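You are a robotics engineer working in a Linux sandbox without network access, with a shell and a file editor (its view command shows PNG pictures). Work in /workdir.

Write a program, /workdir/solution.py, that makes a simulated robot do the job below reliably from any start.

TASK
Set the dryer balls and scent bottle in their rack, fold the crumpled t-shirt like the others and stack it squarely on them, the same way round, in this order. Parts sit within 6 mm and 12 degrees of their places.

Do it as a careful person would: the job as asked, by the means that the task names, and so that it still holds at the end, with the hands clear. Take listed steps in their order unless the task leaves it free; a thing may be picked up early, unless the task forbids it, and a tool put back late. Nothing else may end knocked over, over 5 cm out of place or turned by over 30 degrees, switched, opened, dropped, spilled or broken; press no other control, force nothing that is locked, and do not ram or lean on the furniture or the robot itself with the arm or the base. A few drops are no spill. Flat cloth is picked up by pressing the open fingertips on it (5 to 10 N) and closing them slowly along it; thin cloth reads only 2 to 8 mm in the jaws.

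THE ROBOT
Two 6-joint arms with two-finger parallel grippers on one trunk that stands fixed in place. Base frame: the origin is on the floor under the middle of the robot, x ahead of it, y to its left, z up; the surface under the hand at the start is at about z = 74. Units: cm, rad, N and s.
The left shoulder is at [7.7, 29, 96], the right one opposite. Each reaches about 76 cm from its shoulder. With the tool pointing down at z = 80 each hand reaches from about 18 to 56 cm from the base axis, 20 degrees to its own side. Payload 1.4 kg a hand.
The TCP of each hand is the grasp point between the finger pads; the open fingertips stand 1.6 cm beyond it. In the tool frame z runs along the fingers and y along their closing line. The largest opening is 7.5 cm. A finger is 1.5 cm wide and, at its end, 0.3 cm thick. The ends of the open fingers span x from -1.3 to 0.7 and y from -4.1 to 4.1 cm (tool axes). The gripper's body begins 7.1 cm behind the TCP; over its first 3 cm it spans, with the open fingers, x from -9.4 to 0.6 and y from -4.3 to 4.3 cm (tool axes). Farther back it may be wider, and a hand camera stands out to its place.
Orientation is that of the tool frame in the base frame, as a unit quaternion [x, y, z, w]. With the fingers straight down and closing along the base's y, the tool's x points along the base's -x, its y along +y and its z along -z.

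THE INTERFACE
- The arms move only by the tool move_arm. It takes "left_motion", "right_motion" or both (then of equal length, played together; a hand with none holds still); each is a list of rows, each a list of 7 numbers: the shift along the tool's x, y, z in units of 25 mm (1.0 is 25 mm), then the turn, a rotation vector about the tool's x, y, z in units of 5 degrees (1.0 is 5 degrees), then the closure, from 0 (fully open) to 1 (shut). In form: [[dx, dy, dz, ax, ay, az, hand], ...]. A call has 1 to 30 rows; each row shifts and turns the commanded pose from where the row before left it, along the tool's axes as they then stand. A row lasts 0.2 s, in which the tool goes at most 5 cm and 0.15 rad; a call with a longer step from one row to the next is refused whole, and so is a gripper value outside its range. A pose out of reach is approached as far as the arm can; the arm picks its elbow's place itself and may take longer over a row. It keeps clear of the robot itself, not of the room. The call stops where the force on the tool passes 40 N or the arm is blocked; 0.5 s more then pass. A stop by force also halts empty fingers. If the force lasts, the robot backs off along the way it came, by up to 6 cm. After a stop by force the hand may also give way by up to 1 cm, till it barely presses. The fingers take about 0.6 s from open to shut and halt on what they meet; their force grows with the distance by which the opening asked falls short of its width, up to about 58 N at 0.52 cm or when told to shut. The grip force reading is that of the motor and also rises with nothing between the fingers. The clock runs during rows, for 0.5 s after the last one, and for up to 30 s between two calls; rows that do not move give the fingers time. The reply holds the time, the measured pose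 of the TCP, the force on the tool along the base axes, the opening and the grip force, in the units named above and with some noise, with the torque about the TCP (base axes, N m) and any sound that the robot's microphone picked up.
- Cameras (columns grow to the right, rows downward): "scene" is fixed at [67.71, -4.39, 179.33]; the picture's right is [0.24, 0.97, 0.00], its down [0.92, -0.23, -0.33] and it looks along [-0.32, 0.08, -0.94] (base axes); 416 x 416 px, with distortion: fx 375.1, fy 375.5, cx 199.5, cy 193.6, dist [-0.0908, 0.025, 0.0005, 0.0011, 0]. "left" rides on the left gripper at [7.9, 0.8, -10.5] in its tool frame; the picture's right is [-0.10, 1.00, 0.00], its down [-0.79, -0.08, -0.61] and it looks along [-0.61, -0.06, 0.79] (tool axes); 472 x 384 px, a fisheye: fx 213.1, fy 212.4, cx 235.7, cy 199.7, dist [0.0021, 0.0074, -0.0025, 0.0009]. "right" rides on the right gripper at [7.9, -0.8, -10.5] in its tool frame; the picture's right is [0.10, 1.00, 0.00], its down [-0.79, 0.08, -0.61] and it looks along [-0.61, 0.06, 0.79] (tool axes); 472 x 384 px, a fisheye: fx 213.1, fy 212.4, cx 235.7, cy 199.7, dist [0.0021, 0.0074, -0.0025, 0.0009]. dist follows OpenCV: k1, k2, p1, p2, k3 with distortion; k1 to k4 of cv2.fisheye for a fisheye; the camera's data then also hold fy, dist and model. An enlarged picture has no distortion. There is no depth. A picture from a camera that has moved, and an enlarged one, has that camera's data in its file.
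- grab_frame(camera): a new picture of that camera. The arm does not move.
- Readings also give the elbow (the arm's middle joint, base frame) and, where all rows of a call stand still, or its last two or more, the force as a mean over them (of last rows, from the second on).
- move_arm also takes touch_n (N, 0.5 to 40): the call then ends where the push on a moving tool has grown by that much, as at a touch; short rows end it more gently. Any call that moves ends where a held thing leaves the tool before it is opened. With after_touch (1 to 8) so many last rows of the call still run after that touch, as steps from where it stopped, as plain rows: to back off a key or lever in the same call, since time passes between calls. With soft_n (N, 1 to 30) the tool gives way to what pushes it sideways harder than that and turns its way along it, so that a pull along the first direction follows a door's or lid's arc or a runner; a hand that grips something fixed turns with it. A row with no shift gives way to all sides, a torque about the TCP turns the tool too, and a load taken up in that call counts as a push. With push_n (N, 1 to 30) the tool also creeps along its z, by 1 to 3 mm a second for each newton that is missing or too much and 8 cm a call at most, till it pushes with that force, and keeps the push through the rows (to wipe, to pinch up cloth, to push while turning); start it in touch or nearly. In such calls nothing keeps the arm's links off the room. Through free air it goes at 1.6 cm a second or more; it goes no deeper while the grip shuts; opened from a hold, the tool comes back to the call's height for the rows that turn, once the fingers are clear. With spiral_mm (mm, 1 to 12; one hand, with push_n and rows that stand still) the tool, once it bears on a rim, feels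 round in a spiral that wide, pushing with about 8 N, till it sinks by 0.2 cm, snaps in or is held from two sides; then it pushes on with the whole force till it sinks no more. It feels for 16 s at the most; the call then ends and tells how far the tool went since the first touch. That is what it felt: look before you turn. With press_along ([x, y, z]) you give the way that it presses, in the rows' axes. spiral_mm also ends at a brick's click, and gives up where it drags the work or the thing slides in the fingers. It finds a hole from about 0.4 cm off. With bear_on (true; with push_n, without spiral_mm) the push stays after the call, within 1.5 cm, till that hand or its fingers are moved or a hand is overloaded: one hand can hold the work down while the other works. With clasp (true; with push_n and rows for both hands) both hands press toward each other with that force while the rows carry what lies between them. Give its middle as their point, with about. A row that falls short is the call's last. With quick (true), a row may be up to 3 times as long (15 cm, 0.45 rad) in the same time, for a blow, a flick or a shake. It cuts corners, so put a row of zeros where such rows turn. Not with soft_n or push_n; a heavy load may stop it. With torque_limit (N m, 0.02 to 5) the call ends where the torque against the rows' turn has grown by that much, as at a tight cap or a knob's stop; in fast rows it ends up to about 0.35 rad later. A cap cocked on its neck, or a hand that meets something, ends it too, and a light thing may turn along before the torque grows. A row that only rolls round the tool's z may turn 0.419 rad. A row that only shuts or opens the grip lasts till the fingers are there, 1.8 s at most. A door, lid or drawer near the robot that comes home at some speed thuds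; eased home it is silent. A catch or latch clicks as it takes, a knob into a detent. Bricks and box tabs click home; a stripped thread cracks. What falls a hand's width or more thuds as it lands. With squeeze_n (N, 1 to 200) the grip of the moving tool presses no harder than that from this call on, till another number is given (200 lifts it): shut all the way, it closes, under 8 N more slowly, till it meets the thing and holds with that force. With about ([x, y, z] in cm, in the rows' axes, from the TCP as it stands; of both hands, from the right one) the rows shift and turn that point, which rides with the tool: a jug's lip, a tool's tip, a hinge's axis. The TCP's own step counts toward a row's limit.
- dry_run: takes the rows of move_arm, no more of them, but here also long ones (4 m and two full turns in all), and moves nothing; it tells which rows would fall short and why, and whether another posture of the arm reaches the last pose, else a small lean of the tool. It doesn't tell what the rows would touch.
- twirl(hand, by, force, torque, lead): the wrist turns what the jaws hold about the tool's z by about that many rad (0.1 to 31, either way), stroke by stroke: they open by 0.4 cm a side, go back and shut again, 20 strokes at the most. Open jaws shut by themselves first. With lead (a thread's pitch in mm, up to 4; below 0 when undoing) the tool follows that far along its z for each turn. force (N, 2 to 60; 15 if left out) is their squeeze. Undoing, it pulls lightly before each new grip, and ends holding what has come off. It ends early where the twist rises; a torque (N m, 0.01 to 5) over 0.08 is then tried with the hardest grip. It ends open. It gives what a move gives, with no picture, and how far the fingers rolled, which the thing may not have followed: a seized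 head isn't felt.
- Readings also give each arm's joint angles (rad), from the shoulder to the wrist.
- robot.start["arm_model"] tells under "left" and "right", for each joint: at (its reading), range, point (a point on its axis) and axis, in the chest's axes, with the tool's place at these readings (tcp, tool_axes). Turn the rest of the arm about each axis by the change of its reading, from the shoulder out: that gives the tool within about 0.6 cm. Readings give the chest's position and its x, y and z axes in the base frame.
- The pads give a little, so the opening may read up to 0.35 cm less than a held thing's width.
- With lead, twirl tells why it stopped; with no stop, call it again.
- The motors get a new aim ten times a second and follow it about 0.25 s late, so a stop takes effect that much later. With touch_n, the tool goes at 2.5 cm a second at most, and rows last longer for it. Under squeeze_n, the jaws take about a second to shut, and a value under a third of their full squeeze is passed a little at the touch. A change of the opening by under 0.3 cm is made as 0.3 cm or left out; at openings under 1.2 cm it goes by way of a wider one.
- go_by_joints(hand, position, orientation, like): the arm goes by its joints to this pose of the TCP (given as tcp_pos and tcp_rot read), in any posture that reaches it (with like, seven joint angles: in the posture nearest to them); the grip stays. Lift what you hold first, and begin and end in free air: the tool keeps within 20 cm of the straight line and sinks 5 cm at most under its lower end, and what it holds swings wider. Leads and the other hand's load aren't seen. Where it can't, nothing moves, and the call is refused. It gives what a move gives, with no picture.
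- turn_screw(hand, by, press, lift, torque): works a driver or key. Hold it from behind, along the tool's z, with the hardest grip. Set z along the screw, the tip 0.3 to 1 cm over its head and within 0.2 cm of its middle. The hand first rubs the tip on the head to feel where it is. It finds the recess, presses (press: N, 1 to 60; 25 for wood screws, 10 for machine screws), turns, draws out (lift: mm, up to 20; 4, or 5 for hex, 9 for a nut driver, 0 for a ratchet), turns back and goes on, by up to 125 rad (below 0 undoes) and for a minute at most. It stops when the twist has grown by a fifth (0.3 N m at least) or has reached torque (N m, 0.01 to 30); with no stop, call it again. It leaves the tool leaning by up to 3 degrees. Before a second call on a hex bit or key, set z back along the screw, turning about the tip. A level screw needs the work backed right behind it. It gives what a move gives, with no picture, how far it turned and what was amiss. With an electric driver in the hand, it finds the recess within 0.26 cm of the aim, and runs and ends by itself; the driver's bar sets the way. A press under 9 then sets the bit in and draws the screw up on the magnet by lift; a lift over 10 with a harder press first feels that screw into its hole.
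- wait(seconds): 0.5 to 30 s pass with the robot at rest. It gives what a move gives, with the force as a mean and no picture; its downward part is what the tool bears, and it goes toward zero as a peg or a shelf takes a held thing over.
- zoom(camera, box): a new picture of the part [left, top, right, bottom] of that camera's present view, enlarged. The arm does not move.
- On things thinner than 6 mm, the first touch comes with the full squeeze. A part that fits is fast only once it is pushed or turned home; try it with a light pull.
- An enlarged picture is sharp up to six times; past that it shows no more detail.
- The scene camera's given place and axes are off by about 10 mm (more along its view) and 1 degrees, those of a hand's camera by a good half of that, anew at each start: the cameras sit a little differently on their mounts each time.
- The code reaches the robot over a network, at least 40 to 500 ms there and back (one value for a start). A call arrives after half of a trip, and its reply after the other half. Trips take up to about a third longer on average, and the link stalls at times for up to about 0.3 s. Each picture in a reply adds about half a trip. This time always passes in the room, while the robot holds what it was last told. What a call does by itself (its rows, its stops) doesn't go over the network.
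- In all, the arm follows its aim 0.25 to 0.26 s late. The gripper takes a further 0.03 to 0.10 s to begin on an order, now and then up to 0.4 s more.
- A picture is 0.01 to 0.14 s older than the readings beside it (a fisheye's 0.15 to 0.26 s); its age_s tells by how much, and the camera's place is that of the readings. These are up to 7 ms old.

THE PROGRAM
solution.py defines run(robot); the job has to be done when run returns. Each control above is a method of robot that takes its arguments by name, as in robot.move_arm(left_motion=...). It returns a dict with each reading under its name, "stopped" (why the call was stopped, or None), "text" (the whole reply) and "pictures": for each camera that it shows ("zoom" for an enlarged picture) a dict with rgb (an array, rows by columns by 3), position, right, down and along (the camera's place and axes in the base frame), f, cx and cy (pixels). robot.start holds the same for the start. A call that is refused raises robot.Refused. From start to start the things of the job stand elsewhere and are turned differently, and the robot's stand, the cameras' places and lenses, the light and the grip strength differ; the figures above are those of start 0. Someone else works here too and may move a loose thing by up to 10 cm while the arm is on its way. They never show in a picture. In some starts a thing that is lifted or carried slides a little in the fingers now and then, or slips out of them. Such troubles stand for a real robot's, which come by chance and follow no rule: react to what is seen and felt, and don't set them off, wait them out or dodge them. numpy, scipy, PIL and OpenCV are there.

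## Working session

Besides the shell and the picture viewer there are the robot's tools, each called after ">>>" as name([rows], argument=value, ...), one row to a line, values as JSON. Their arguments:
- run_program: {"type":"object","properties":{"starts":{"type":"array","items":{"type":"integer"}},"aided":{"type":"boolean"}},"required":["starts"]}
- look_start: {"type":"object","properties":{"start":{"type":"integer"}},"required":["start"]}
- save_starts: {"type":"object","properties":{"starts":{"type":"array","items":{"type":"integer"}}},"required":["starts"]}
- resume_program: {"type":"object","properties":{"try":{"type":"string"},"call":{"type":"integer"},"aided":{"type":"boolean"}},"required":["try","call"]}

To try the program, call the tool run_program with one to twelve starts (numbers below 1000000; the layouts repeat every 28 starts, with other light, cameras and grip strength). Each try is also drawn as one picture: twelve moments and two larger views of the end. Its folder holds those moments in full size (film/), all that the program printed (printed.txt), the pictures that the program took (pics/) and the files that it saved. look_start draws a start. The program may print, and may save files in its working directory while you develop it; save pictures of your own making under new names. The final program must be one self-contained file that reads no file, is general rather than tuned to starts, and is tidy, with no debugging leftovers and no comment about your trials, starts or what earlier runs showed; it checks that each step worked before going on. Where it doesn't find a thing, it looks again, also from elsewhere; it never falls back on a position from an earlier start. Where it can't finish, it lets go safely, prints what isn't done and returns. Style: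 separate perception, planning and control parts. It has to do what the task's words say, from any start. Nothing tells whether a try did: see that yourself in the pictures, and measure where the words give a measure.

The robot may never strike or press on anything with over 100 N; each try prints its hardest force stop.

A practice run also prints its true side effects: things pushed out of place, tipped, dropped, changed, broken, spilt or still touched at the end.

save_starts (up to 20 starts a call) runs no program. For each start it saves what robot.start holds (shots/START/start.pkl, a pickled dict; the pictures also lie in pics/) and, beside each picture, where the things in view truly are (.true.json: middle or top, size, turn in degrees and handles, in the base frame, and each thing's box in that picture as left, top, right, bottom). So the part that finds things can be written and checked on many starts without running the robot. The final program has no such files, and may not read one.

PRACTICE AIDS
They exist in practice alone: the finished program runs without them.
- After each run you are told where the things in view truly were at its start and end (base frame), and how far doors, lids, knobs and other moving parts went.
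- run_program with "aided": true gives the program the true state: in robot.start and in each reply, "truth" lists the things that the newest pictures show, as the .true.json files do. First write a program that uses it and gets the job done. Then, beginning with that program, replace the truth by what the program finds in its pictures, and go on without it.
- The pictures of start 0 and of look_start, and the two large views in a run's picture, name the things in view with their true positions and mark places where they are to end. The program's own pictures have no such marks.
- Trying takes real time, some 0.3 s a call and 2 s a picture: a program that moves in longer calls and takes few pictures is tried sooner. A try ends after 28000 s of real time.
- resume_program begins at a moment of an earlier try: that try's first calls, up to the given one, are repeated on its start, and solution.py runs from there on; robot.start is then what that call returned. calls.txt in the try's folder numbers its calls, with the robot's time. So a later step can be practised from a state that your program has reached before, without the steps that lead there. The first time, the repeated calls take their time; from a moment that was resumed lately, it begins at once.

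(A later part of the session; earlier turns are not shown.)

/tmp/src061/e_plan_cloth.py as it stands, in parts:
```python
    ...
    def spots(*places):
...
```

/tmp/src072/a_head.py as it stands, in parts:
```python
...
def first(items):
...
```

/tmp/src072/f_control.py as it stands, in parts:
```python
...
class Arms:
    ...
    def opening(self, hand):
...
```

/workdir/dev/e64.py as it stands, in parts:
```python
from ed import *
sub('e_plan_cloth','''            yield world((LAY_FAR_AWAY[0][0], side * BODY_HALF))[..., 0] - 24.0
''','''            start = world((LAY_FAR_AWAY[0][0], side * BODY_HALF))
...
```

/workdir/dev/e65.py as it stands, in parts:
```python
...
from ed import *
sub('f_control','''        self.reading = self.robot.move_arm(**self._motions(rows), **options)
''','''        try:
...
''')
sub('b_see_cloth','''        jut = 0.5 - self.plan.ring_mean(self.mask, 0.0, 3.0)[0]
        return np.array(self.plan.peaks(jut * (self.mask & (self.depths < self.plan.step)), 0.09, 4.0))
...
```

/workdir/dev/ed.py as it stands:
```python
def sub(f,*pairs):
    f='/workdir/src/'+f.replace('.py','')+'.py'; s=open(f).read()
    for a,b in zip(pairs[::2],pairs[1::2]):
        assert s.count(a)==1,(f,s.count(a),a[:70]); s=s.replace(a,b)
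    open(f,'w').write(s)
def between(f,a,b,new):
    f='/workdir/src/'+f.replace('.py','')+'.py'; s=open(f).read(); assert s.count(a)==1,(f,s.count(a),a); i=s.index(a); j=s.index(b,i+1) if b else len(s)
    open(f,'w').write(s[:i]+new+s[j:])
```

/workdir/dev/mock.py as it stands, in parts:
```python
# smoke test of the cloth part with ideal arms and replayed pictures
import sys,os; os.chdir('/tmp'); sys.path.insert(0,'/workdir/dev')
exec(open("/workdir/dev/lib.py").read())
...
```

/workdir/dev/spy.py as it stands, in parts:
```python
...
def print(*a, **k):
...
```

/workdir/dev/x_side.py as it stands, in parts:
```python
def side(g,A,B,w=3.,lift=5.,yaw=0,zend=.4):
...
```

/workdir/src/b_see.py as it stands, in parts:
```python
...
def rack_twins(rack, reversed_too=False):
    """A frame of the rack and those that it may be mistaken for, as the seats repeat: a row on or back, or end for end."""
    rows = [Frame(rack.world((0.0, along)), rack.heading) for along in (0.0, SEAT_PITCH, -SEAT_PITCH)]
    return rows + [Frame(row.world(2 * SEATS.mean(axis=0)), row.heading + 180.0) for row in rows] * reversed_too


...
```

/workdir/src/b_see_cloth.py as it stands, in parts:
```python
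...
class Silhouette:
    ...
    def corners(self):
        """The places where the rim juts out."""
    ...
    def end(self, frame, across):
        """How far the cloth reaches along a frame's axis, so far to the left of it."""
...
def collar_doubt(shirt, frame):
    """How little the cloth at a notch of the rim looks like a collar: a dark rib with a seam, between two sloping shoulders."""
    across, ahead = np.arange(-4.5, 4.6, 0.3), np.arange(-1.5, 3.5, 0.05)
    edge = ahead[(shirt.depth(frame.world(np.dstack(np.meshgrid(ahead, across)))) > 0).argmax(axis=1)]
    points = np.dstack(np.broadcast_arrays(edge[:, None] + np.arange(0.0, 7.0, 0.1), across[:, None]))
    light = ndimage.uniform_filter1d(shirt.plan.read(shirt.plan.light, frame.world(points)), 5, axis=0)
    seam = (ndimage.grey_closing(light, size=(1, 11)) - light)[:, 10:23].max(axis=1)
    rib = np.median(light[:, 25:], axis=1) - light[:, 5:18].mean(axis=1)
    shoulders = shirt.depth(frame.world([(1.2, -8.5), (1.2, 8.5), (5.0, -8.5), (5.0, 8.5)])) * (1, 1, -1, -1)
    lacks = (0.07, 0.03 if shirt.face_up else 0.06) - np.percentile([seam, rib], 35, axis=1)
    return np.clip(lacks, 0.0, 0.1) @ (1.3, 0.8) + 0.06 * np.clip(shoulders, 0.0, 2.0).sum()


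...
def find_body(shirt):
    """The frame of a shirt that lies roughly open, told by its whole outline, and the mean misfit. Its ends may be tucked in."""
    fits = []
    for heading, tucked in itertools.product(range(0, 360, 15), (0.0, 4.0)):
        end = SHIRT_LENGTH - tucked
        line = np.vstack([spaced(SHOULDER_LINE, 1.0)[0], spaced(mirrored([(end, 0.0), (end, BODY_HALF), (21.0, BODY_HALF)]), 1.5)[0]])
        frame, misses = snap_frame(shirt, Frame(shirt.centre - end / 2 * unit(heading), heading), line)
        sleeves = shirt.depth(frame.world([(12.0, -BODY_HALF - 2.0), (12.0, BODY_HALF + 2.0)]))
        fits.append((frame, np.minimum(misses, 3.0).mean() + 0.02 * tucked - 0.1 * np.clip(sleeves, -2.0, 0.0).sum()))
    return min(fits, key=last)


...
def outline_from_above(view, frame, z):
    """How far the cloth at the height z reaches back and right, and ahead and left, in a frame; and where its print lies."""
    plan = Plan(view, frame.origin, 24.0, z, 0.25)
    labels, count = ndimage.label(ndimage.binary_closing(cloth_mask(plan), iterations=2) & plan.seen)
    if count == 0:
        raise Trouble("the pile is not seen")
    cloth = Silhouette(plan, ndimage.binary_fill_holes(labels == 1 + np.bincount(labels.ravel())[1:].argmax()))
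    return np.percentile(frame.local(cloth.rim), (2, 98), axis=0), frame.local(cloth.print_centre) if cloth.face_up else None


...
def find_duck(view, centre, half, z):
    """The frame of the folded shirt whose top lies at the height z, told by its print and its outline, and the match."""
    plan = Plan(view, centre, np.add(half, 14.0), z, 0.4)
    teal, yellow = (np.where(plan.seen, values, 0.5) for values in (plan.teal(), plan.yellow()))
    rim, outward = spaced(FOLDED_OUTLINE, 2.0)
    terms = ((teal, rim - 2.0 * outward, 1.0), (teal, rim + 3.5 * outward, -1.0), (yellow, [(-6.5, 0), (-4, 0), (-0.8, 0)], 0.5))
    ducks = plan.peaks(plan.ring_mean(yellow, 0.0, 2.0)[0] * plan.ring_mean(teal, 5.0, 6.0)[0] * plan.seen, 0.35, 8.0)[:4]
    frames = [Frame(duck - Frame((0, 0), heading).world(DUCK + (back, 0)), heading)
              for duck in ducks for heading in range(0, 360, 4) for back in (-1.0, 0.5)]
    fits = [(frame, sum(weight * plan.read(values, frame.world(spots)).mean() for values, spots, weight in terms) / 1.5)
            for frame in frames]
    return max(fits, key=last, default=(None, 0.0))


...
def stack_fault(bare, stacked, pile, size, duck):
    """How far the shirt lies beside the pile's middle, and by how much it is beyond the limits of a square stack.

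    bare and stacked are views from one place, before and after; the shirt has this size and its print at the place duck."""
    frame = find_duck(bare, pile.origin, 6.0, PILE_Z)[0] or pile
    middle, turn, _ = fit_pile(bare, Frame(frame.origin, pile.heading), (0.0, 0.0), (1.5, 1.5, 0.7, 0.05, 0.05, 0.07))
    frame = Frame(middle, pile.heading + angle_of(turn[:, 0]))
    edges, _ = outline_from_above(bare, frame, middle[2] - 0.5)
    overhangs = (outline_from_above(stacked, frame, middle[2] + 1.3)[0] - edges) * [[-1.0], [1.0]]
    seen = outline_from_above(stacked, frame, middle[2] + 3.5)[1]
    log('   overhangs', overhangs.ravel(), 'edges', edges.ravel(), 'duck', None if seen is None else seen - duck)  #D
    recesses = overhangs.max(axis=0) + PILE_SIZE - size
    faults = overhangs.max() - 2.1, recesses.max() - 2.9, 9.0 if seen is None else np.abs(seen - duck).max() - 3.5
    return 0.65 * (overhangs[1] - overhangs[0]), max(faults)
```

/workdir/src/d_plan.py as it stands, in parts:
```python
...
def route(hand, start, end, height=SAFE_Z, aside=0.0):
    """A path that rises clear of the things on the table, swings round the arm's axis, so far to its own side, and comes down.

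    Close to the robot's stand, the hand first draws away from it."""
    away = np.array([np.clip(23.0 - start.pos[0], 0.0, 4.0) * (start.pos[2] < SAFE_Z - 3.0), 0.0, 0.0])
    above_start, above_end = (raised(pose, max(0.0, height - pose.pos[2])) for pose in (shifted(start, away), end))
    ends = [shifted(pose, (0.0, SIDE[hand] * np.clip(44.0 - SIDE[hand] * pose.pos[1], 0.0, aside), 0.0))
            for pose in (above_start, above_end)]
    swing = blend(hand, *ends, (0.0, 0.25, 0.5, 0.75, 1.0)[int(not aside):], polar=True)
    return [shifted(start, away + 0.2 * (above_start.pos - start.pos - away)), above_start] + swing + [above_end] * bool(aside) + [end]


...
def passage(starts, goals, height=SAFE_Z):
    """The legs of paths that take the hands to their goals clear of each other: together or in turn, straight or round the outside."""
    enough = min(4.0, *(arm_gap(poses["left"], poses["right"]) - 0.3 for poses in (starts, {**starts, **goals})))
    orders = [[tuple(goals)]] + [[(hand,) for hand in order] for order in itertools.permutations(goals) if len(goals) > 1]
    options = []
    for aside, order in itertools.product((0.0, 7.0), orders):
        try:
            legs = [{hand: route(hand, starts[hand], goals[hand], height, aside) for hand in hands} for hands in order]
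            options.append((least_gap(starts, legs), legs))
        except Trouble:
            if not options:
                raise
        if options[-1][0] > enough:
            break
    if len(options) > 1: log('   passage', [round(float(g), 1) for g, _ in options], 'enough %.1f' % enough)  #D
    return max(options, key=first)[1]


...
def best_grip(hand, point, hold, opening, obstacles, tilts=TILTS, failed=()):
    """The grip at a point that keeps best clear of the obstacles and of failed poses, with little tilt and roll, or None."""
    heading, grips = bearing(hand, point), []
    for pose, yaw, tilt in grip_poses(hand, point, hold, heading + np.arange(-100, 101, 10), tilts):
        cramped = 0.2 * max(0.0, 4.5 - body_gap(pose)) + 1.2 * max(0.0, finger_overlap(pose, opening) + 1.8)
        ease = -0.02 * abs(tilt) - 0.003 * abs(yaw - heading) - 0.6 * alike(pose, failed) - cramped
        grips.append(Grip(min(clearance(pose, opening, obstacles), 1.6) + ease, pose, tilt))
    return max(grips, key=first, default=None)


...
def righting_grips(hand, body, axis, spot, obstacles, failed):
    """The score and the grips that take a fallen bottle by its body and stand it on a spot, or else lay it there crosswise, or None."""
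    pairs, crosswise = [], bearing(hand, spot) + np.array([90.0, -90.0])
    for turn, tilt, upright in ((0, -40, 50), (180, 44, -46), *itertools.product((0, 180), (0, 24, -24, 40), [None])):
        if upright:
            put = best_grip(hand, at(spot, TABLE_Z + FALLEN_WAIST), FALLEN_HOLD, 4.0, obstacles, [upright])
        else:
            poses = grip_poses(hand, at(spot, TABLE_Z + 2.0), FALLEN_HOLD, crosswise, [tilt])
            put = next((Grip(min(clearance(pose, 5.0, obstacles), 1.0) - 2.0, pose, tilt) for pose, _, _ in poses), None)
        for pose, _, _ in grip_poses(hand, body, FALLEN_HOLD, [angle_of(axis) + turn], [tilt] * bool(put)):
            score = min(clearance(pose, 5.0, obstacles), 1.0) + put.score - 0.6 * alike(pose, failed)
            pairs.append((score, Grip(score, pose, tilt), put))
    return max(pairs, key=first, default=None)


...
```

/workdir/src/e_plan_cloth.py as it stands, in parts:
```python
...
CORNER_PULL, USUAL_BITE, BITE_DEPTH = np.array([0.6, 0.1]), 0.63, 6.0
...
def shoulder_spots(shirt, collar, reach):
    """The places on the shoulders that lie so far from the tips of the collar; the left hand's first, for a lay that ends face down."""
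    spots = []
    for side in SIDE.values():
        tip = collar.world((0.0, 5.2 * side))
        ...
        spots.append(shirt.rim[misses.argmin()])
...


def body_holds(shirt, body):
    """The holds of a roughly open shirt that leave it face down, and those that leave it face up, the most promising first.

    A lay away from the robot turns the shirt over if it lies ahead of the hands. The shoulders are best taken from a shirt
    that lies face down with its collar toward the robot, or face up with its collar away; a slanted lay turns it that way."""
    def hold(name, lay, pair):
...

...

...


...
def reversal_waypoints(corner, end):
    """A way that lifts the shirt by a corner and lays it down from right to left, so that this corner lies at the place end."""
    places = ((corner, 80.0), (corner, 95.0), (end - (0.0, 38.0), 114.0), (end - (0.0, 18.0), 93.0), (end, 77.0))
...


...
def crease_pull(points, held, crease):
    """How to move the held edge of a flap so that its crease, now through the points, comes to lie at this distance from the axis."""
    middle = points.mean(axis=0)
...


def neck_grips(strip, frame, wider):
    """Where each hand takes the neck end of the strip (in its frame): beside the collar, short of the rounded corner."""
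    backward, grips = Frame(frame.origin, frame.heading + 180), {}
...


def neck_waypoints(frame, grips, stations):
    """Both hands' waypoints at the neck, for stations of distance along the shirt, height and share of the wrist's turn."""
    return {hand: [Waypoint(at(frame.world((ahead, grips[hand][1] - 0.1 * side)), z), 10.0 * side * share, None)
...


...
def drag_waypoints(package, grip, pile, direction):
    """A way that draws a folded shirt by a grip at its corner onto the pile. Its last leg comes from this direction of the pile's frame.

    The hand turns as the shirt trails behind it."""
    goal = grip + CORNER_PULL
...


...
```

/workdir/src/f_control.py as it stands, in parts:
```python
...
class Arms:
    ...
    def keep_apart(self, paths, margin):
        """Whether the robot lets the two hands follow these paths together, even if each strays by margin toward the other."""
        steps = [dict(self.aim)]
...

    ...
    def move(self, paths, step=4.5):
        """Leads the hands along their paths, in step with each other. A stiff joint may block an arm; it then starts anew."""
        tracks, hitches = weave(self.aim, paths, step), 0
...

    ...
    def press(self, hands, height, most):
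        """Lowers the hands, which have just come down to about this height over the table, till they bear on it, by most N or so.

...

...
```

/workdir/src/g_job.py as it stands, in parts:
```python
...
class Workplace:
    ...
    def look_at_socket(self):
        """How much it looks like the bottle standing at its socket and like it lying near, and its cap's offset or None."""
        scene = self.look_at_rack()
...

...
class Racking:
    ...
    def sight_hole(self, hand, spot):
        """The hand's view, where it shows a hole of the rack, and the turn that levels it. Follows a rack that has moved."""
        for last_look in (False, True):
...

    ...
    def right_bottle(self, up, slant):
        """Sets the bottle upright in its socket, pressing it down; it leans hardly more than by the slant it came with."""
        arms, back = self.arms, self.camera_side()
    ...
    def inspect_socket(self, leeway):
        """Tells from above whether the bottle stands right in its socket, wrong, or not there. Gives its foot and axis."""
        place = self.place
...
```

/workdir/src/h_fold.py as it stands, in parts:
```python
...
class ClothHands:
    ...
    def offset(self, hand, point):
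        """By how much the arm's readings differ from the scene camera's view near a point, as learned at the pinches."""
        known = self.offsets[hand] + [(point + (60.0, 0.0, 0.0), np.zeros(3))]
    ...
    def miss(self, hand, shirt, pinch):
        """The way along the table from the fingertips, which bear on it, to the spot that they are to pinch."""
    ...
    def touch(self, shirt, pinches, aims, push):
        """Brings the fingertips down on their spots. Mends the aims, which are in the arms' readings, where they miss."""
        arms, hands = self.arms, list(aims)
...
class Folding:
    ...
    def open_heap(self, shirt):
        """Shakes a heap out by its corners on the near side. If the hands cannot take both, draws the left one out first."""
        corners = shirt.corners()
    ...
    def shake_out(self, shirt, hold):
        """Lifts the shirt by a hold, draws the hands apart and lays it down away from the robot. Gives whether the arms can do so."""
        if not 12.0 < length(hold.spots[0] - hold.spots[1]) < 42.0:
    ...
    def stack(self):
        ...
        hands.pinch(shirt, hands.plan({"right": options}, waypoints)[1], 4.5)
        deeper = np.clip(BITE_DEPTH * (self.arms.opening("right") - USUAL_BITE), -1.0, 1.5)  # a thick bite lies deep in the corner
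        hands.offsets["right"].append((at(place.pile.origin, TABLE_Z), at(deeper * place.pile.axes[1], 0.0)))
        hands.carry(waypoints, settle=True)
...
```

```bash
cd /workdir; cp -r src /tmp/src073prewrap; cat > /tmp/e.py <<'EOF'
import sys; sys.path.insert(0,'/workdir/dev')
from ed import *
sub('b_see','''A frame of the rack and those that it may be mistaken for, as the seats repeat: a row on or back, or end for end.''','''A frame of the rack and those that look like it, as the seats repeat: a row on or back, or end for end.''')
sub('b_see_cloth','''How little the cloth at a notch of the rim looks like a collar: a dark rib with a seam, between two sloping shoulders.''','''How little a notch of the rim looks like a collar: a dark rib with a seam, between two sloping shoulders.''',
'''The frame of a shirt that lies roughly open, told by its whole outline, and the mean misfit. Its ends may be tucked in.''','''The frame of a roughly open shirt, told by its whole outline, and the mean misfit. Its ends may be tucked in.''',
'''How far the cloth at the height z reaches back and right, and ahead and left, in a frame; and where its print lies.''','''How far the cloth at the height z reaches back and right, and ahead and left, in a frame; and its print.''',
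'''The frame of the folded shirt whose top lies at the height z, told by its print and its outline, and the match.''','''The frame of the folded shirt whose top lies at the height z, told by its print and outline, and the match.''',
'''bare and stacked are views from one place, before and after; the shirt has this size and its print at the place duck.''','''bare and stacked are views from one place, before and after; the shirt has this size and its print at duck.''')
sub('d_plan','''A path that rises clear of the things on the table, swings round the arm's axis, so far to its own side, and comes down.''','''A path that rises clear of all things, swings round the arm's axis, so far to its own side, and comes down.''',
'''The legs of paths that take the hands to their goals clear of each other: together or in turn, straight or round the outside.''','''The legs of paths that take the hands to their goals clear of each other: together, in turn or by a detour.''',
'''The grip at a point that keeps best clear of the obstacles and of failed poses, with little tilt and roll, or None.''','''The grip at a point that keeps best clear of obstacles and failed poses, with little tilt and roll, or None.''',
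'''The score and the grips that take a fallen bottle by its body and stand it on a spot, or else lay it there crosswise, or None.''','''The score and the grips that stand a fallen bottle on a spot, or else lay it there crosswise, or None.''')
sub('e_plan_cloth','''The places on the shoulders that lie so far from the tips of the collar; the left hand's first, for a lay that ends face down.''','''The places on the shoulders so far from the collar's tips; the left hand's first, for a lay face down.''',
'''The holds of a roughly open shirt that leave it face down, and those that leave it face up, the most promising first.''','''The holds of a roughly open shirt that leave it face down, and those that leave it face up, the best first.''',
'''    A lay away from the robot turns the shirt over if it lies ahead of the hands. The shoulders are best taken from a shirt
    that lies face down with its collar toward the robot, or face up with its collar away; a slanted lay turns it that way.''',
'''    A lay away from the robot turns the shirt over if it lies ahead of the hands. The shoulders are best taken when it
    lies face down with its collar toward the robot, or face up with its collar away; a slanted lay turns it so.''',
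'''A way that lifts the shirt by a corner and lays it down from right to left, so that this corner lies at the place end.''','''A way that lifts the shirt by a corner and lays it down from right to left, with this corner at the place end.''',
'''How to move the held edge of a flap so that its crease, now through the points, comes to lie at this distance from the axis.''','''How to move a flap's held edge so that its crease, now through the points, lies so far from the axis.''',
'''Where each hand takes the neck end of the strip (in its frame): beside the collar, short of the rounded corner.''','''Where each hand takes the strip's neck end (in its frame): beside the collar, short of the rounded corner.''',
'''Both hands' waypoints at the neck, for stations of distance along the shirt, height and share of the wrist's turn.''','''Both hands' waypoints at the neck, for stations of distance along the shirt, height and share of wrist turn.''',
'''A way that draws a folded shirt by a grip at its corner onto the pile. Its last leg comes from this direction of the pile's frame.

    The hand turns as the shirt trails behind it.''','''A way that draws a folded shirt by a grip at its corner onto the pile.

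    Its last leg comes from this direction of the pile's frame. The hand turns as the shirt trails behind it.''')
sub('f_control','''Whether the robot lets the two hands follow these paths together, even if each strays by margin toward the other.''','''Whether the robot lets both hands follow these paths, even if each strays by margin toward the other.''',
'''Leads the hands along their paths, in step with each other. A stiff joint may block an arm; it then starts anew.''','''Leads the hands along their paths, in step. A stiff joint may block an arm; it then starts anew.''',
'''Lowers the hands, which have just come down to about this height over the table, till they bear on it, by most N or so.''','''Lowers the hands from about this height over the table till they bear on it, by most N or so.''')
sub('g_job','''How much it looks like the bottle standing at its socket and like it lying near, and its cap's offset or None.''','''How much the bottle seems to stand at its socket and to lie near it, and its cap's offset or None.''',
'''The hand's view, where it shows a hole of the rack, and the turn that levels it. Follows a rack that has moved.''','''The hand's view, where it shows a hole of the rack, and the turn that levels it. Follows a moved rack.''',
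'''Sets the bottle upright in its socket, pressing it down; it leans hardly more than by the slant it came with.''','''Presses the bottle upright into its socket; it leans hardly more than by the slant it came with.''',
'''Tells from above whether the bottle stands right in its socket, wrong, or not there. Gives its foot and axis.''','''Tells from above whether the bottle stands in its socket right, wrong or not. Gives its foot and axis.''')
sub('h_fold','''By how much the arm's readings differ from the scene camera's view near a point, as learned at the pinches.''','''By how much the arm's readings differ from the scene camera's view near a point, as the pinches showed.''',
'''Brings the fingertips down on their spots. Mends the aims, which are in the arms' readings, where they miss.''','''Brings the fingertips down on their spots. Mends the aims (in the arms' readings) where they miss.''',
'''Shakes a heap out by its corners on the near side. If the hands cannot take both, draws the left one out first.''','''Shakes a heap out by its near corners. If the hands cannot take both, draws the left one out first.''',
'''Lifts the shirt by a hold, draws the hands apart and lays it down away from the robot. Gives whether the arms can do so.''','''Lifts the shirt by a hold, stretches it and lays it away from the robot. Gives whether the arms can do so.''',
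'''        deeper = np.clip(BITE_DEPTH * (self.arms.opening("right") - USUAL_BITE), -1.0, 1.5)  # a thick bite lies deep in the corner
''','''        # A thick bite lies deep in the corner.
        deeper = np.clip(BITE_DEPTH * (self.arms.opening("right") - USUAL_BITE), -1.0, 1.5)
''')
EOF
python /tmp/e.py; cp -r src /tmp/srcA; python dev/wrap.py write; diff -r /tmp/srcA src | grep '^>' | cut -c3- | head -270
```

```text
    tips = (pose.pos
            + np.array([(x, side * (opening / 2 + 0.4), 1.6) for x in (-1.3, 0.7) for side in (-1, 1)]) @ pose.rot.T)
    (2.2, -3.8, 0.6, 1.4), (2.2, 3.8, 0.6, 1.4), (-7.7, -2.1, -3.8, 0.7),
    (-7.7, 2.1, -3.8, 0.7), (0.9, -6.4, -6.0, 0.5), (0.9, 6.4, -6.0, 0.5),
    (-8.6, -5.4, -6.5, 1.2), (-8.6, 5.4, -6.5, 1.2), (-4.7, 0.0, -8.0, 2.0),
    (3.4, 0.0, -12.4, 0.7), (9.7, 0.0, -12.5, 0.5), (7.6, 0.0, -14.0, 0.3)])
    swing, shoulder, elbow, wrist = (joints(hand, pose)
                                     or (-SIDE[hand] * math.radians(bearing(hand, pose.pos)), 1.4, 0.3, 0.0))[:4]
        before_cloth = 4.0 * np.minimum(outer[..., 2] - inner[..., 2],
                                        2 * (outer[..., 2] - 0.3)) * (inner[..., 2] < 0.3)
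        cap = mean(grey, 4.9, 6.2, 0.0,
                   0.7) - np.maximum(mean(grey, 4.9, 7.0, 1.2, 1.9), mean(plan.neutral(), 0.0, 0.7, 0.0, 1.0))
    waist, turn, match = fit_edges(view, bottle_edges(view, foot, up), foot + 4.0 * up,
                                   3 * (spread,) + (sway, sway, 0.01), 0.3)
    return fit_edges(view, rack_edges(view, rack, filled),
                     at(rack.world(spot), RACK_Z), (1.2, 1.2, 0.9, 0.06, 0.06, 0.06))
NOTCH, NOTCH_SCALES = (mirrored([(1.3, 0.0), (0.9, 3.2), (0.0, 5.2), (1.1, 6.3)]),
                       ((1.0, 1.0), (1.45, 0.95), (1.2, 0.88)))
SHIRT_OUTLINE = mirrored([(0.0, 0.0), (0.0, 5.2), (4.6, 14.0), (13.0, 23.0),
                          (19.0, 20.0), (19.0, 16.0), (42.5, 15.3), (42.5, 0.0)])
            frame, misses = min((snap_frame(shirt, guess, line * scale) for scale in NOTCH_SCALES),
                                key=lambda fit: fit[1].mean())
        line = np.vstack([spaced(SHOULDER_LINE, 1.0)[0],
                          spaced(mirrored([(end, 0.0), (end, BODY_HALF), (21.0, BODY_HALF)]), 1.5)[0]])
    agree = (misfit < 1.35 and length(collar.origin - body.origin) < 3.0
             and abs(wrap(collar.heading - body.heading)) < 15.0)
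    return (np.percentile(frame.local(cloth.rim), (2, 98), axis=0),
            frame.local(cloth.print_centre) if cloth.face_up else None)
    change = min((np.array([x, y, 0, 0, 0, 0]) for x, y in itertools.product(np.linspace(-2.4, 2.4, 13), repeat=2)),
                 key=cost)
    terms = ((teal, rim - 2.0 * outward, 1.0), (teal, rim + 3.5 * outward, -1.0),
             (yellow, [(-6.5, 0), (-4, 0), (-0.8, 0)], 0.5))
    ducks = plan.peaks(plan.ring_mean(yellow, 0.0, 2.0)[0] * plan.ring_mean(teal, 5.0, 6.0)[0] * plan.seen,
                       0.35, 8.0)[:4]
        return self._scene_view(self.robot.zoom(camera="scene",
                                                box=[left, top, left + side, top + side])["pictures"]["zoom"])
    return np.array([np.append((b.pos - a.pos) @ a.rot / 2.5,
                               Rotation.from_matrix(a.rot.T @ b.rot).as_rotvec(degrees=True) / 5)
    return [shifted(start, away + 0.2 * (above_start.pos - start.pos - away)),
            above_start] + swing + [above_end] * bool(aside) + [end]
    orders = [[tuple(goals)]] + [[(hand,) for hand in order]
                                 for order in itertools.permutations(goals) if len(goals) > 1]
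            put = (tilt + slant <= MOST_TILT
                   and best_grip(hand, target + BOTTLE_WAIST * UP, BOTTLE_HOLD, 4.0, obstacles, [tilt + slant], failed))
                pairs.append((min(take.score, put.score + 0.02 * slant) - 0.5 * stiff - 0.08 * (slants[0] - slant),
                              take, put))
            put = next((Grip(min(clearance(pose, 5.0, obstacles), 1.0) - 2.0, pose, tilt) for pose, _, _ in poses),
                       None)
        gaps = [(length(pose.pos[:2] + share * way[:2] - obstacles[:, :2]) - obstacles[:, 3]).min()
                for share in (0.4, 1.0)]
LAY_FAR_AWAY = ((-37.5, 124.5, 0), (-35.0, 120.0, 0), (-21.0, 106.5, 0),
                (-6.5, 91.5, 0), (-1.0, 83.0, 0), (0.0, 77.8, 0))
            ease = (0.00035 * tilt ** 2 + 0.1 * max(0, tilt - 38) + 0.0006 * turn ** 2
                    + 0.001 * abs(wrap(yaw - bearing(hand, spot))))
    found = [carries(hand, options[hand], waypoints[hand], obstacles)
             for hand in hands] if all(options.values()) else [[]]
        a, b = (np.array([[np.column_stack(arm_balls(hand, pose, HAND_CORNERS)) for pose in with_hops(hand, path)]
                          for _, _, path in choices])
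    return [(scores[index],
             *({hand: choices[k][part] for hand, choices, k in zip(hands, found, index)} for part in (1, 2)))
    return {hand: [Waypoint(at(frame.world((0.0, side * width / 2)), z),
                            wrap(frame.heading - heading), (lean, -side * splay) @ frame.axes)
    return [(Frame(start.origin + moved * way, start.heading + turned * turn), TABLE_Z + risen * rise, 0)
            for risen, turned, moved in HOIST]
        misses = (3.0 * np.abs(length(shirt.rim - tip) - reach)
                  + length(shirt.rim - tip - reach * unit(collar.heading + 58 * side)))
    hips = holds("hips", LAY_FAR_AWAY,
                 [((left, 18), (right, -18)) for left, right in ((45, 34), (34, 45), (36, 36), (28, 38))])
        holds += [Hold("corners", sorted(pair, key=last, reverse=True), lay)
                  for _, *pair in sorted(pairs, key=first) for lay in lays]
                trail += math.degrees(math.sin(math.radians(angle_of(b - a) - trail))
                                      * length((b - a)[:2]) / (10 * count * TRAIL))
        self.for_lay = {LAY_AWAY: self._best((46, 75), self._shaking_margins),
                        LAY_FAR_AWAY: self._best((55, 78), self._drawing_margins)}
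            if len(frames) < 5 and all(length((grid[index] - (*f.origin, f.heading)) * (1, 1, 0.3)) > 3.0
                                       for f in frames):
        return Pose(np.array(self.reading[hand + "_tcp_pos"]),
                    Rotation.from_quat(self.reading[hand + "_tcp_rot"]).as_matrix())
        steps += [dict(zip(SIDE, drawn_together(left, right, margin)))
                  for left, right in zip(paths["left"], paths["right"])]
        reply = self.robot.dry_run(**self._motions({hand: rows_between([step[hand] for step in steps])[:30]
                                                    for hand in SIDE}))
        return shifted(pose,
                       (np.clip(finger_overlap(pose, FULL_OPENING * (1 - self.closure[hand])), 0.0, 1.5), 0.0, 0.0))
            parts = {hand: [self.aim[hand]] + [self._off_stand(hand, pose) for pose in track[1:31]]
                     for hand, track in tracks.items()}
                             np.interp(far, (36.0, 48.0), (0.35, -0.3)) - height) for hand, far in stretches.items()},
                   0.6)
        low = {hand: (SAFE_Z + 5.0 - self.aim[hand].pos[2]) * UP
               for hand in self.unsure & set(hands) if self.aim[hand].pos[2] < SAFE_Z + 4.0}
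            seen, turn, match = max((fit_rack(view, guess, filled_seats(view, guess), (0.0, 0.0)) for guess in guesses),
                                    key=last)
            known = [*at(np.reshape(self.balls, (-1, 2)), BALL_Z),
                     *at(self.rack.world(SEATS[self.filled]), SEATED_BALL_Z)]
                           if all(view.miss(at(ball, BALL_Z), other) > (4.5 if view.fisheye else 3.3)
                                  for other in known)
            clear = on_table(self.table, xy,
                             -1.0) & (xy[..., 1] < self.table.left - 2) & (self.rack.distance(xy, RACK_SIZE) > 0.5)
            found = [(score - 0.2 * sum(length(foot - other) < 2.0 for other in self.false_bottles), foot, up)
                     for score, foot, up in found]
            steps += [("bottle", None, SOCKET)] * (place.bottle is not None and not place.bottle_seated
                                                   and failures["bottle"] < 5)
            steps.sort(key=lambda step: (failures[step[0]] // 2, step[0] == "ball",
                                         -stretch("left", place.rack.world(step[2]))))
        return ([f"{empty} of the balls not in the rack"] * (empty > 0)
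                + ["the bottle not in the rack"] * (not place.bottle_seated))
                grip = best_grip(hand, at(spot, TABLE_Z + BOTTLE_WAIST),
                                 BOTTLE_HOLD, 4.0, obstacles, [self.tilts[hand]])
            grip = best_grip(hand, at(ball, BALL_Z), BALL_HOLD, FULL_OPENING,
                             self.place.obstacles(ball), failed=self.failed)
                doubt = sum(length(ball - other) < 2.0
                            for other in self.place.false_balls) + (not on_table(self.place.table, ball))
        centre, match = fit_ball(view,
                                 at(min(near, key=lambda ball: length(ball - expected), default=expected), BALL_Z))
        guesses = find_fallen_bottle(view, foot + BOTTLE_HEIGHT / 2 * axis, 7.0,
                                     foot[2] - BOTTLE_RADIUS)[:2] + [(foot, axis, None)]
        turn = turn_about(np.cross(UP, back)
                          * math.radians(np.clip(slant - math.degrees(math.asin(up @ back)), -most, most)))
        alone = best_grip("left", socket + BOTTLE_WAIST * UP, BOTTLE_HOLD,
                          4.0, obstacles, np.add(TILTS, BOTTLE_SLANTS[0]))
            place.bottle_seated = (self.bottle_on_rack and top[2] < BOTTLE_HEIGHT - 0.5
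                                   and (offset is None or length(offset) < 0.95))
                arms.shift({"left": 0.7 * back
                            + np.interp(arms.load("left"), (3.0, 5.0, 8.0), (-0.45, -0.2, 0.25)) * UP}, 0.35)
            seen_inside = (way @ back > 0.1 and way[2] > 0.3
                           and np.average((way[2], depth, drop + 0.3), weights=(1, 1, 2)) > 0.65)
        weights = [0.7 ** (len(known) - k) / (length((point - spot)[:2]) + 2.0) ** 3
                   for k, (spot, _) in enumerate(known)]
            read = {hand: [shifted(pose, self.offset(hand, pose.pos)) for pose in with_hops(hand, path)]
                    for hand, path in paths.items()}
            above = {hand: arms.pose(hand).pos - self.tip(hand, pinches[hand]) + aims[hand] + 2.0 * UP
                     for hand in hands}
        arms.travel({hand: shifted(pinch.pose, self.offset(hand, pinch.spot) + 4.0 * UP)
                     for hand, pinch in pinches.items()})
            arms.move({hand: [Pose(arms.aim[hand].pos + 0.1 * UP,
                                   turn_about(at(dip * unit(pinches[hand].outward + 90), 0.0)) @ arms.aim[hand].rot)]
                self.arms.move({hand: [shifted(pinch.pose, self.offset(hand, pinch.spot) + 4.5 * UP)]
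                                for hand, pinch in self.held.items()})
        self.place, self.racking, self.arms, self.eyes, self.hands = (place, racking, place.arms,
                                                                      place.eyes, ClothHands(place))
        return [option._replace(score=option.score + self.chance.normal(0.0, 0.08 * min(self.mishaps, 3)))
                for option in options]
        return (self.options(hand, spot, angle_of(shirt.outward(rim)), slack)
                if spot[0] > self.place.table.near + 1.2 else [])
        if not self.shake_out(shirt, hold) and not any(self.tug(shirt, hold.spots[0], 8.0 * unit(way))
                                                       for way in (100, 130, 70)):
        spots = [spot for spots in outer_spots(shirt, self.chance)
                 for spot in sorted(spots, key=lambda spot: -spot @ way)]
        return self.lead(shirt, corner,
                         [Waypoint(at(corner + share * way, TABLE_Z + 2.0), 0.0, None) for share in (0.1, 0.5, 1.0)])
        return any(self.lead(shirt, corner, reversal_waypoints(corner, end))
                   for corner in sorted(shirt.corners(), key=last)[:3])
        pinches = self.hands.plan_alone({hand: self.edge_options(hand, shirt, corner, 0.9, slack) for hand in SIDE},
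                                        waypoints)
                waypoints = {hand: [bar_waypoints([station], wide, start.heading)[hand][0]
                                    for station, wide in zip(stations, widths)]
        pinches = hands.plan_alone(options,
                                   waypoints + [Waypoint(at(frame.world(held - (0.0, 3.0 * side)), height), 0.0, None)])
            options = {hand: self.options(hand, frame.world(grips[hand]), frame.heading + 180 - 10 * side, 20)
                       for hand, side in SIDE.items()}
                self.attempt("Squaring the shirt", self.draw_on_pile, grip,
                             [at(pile.world(grip - shift), PILE_Z + 2.5)])
```

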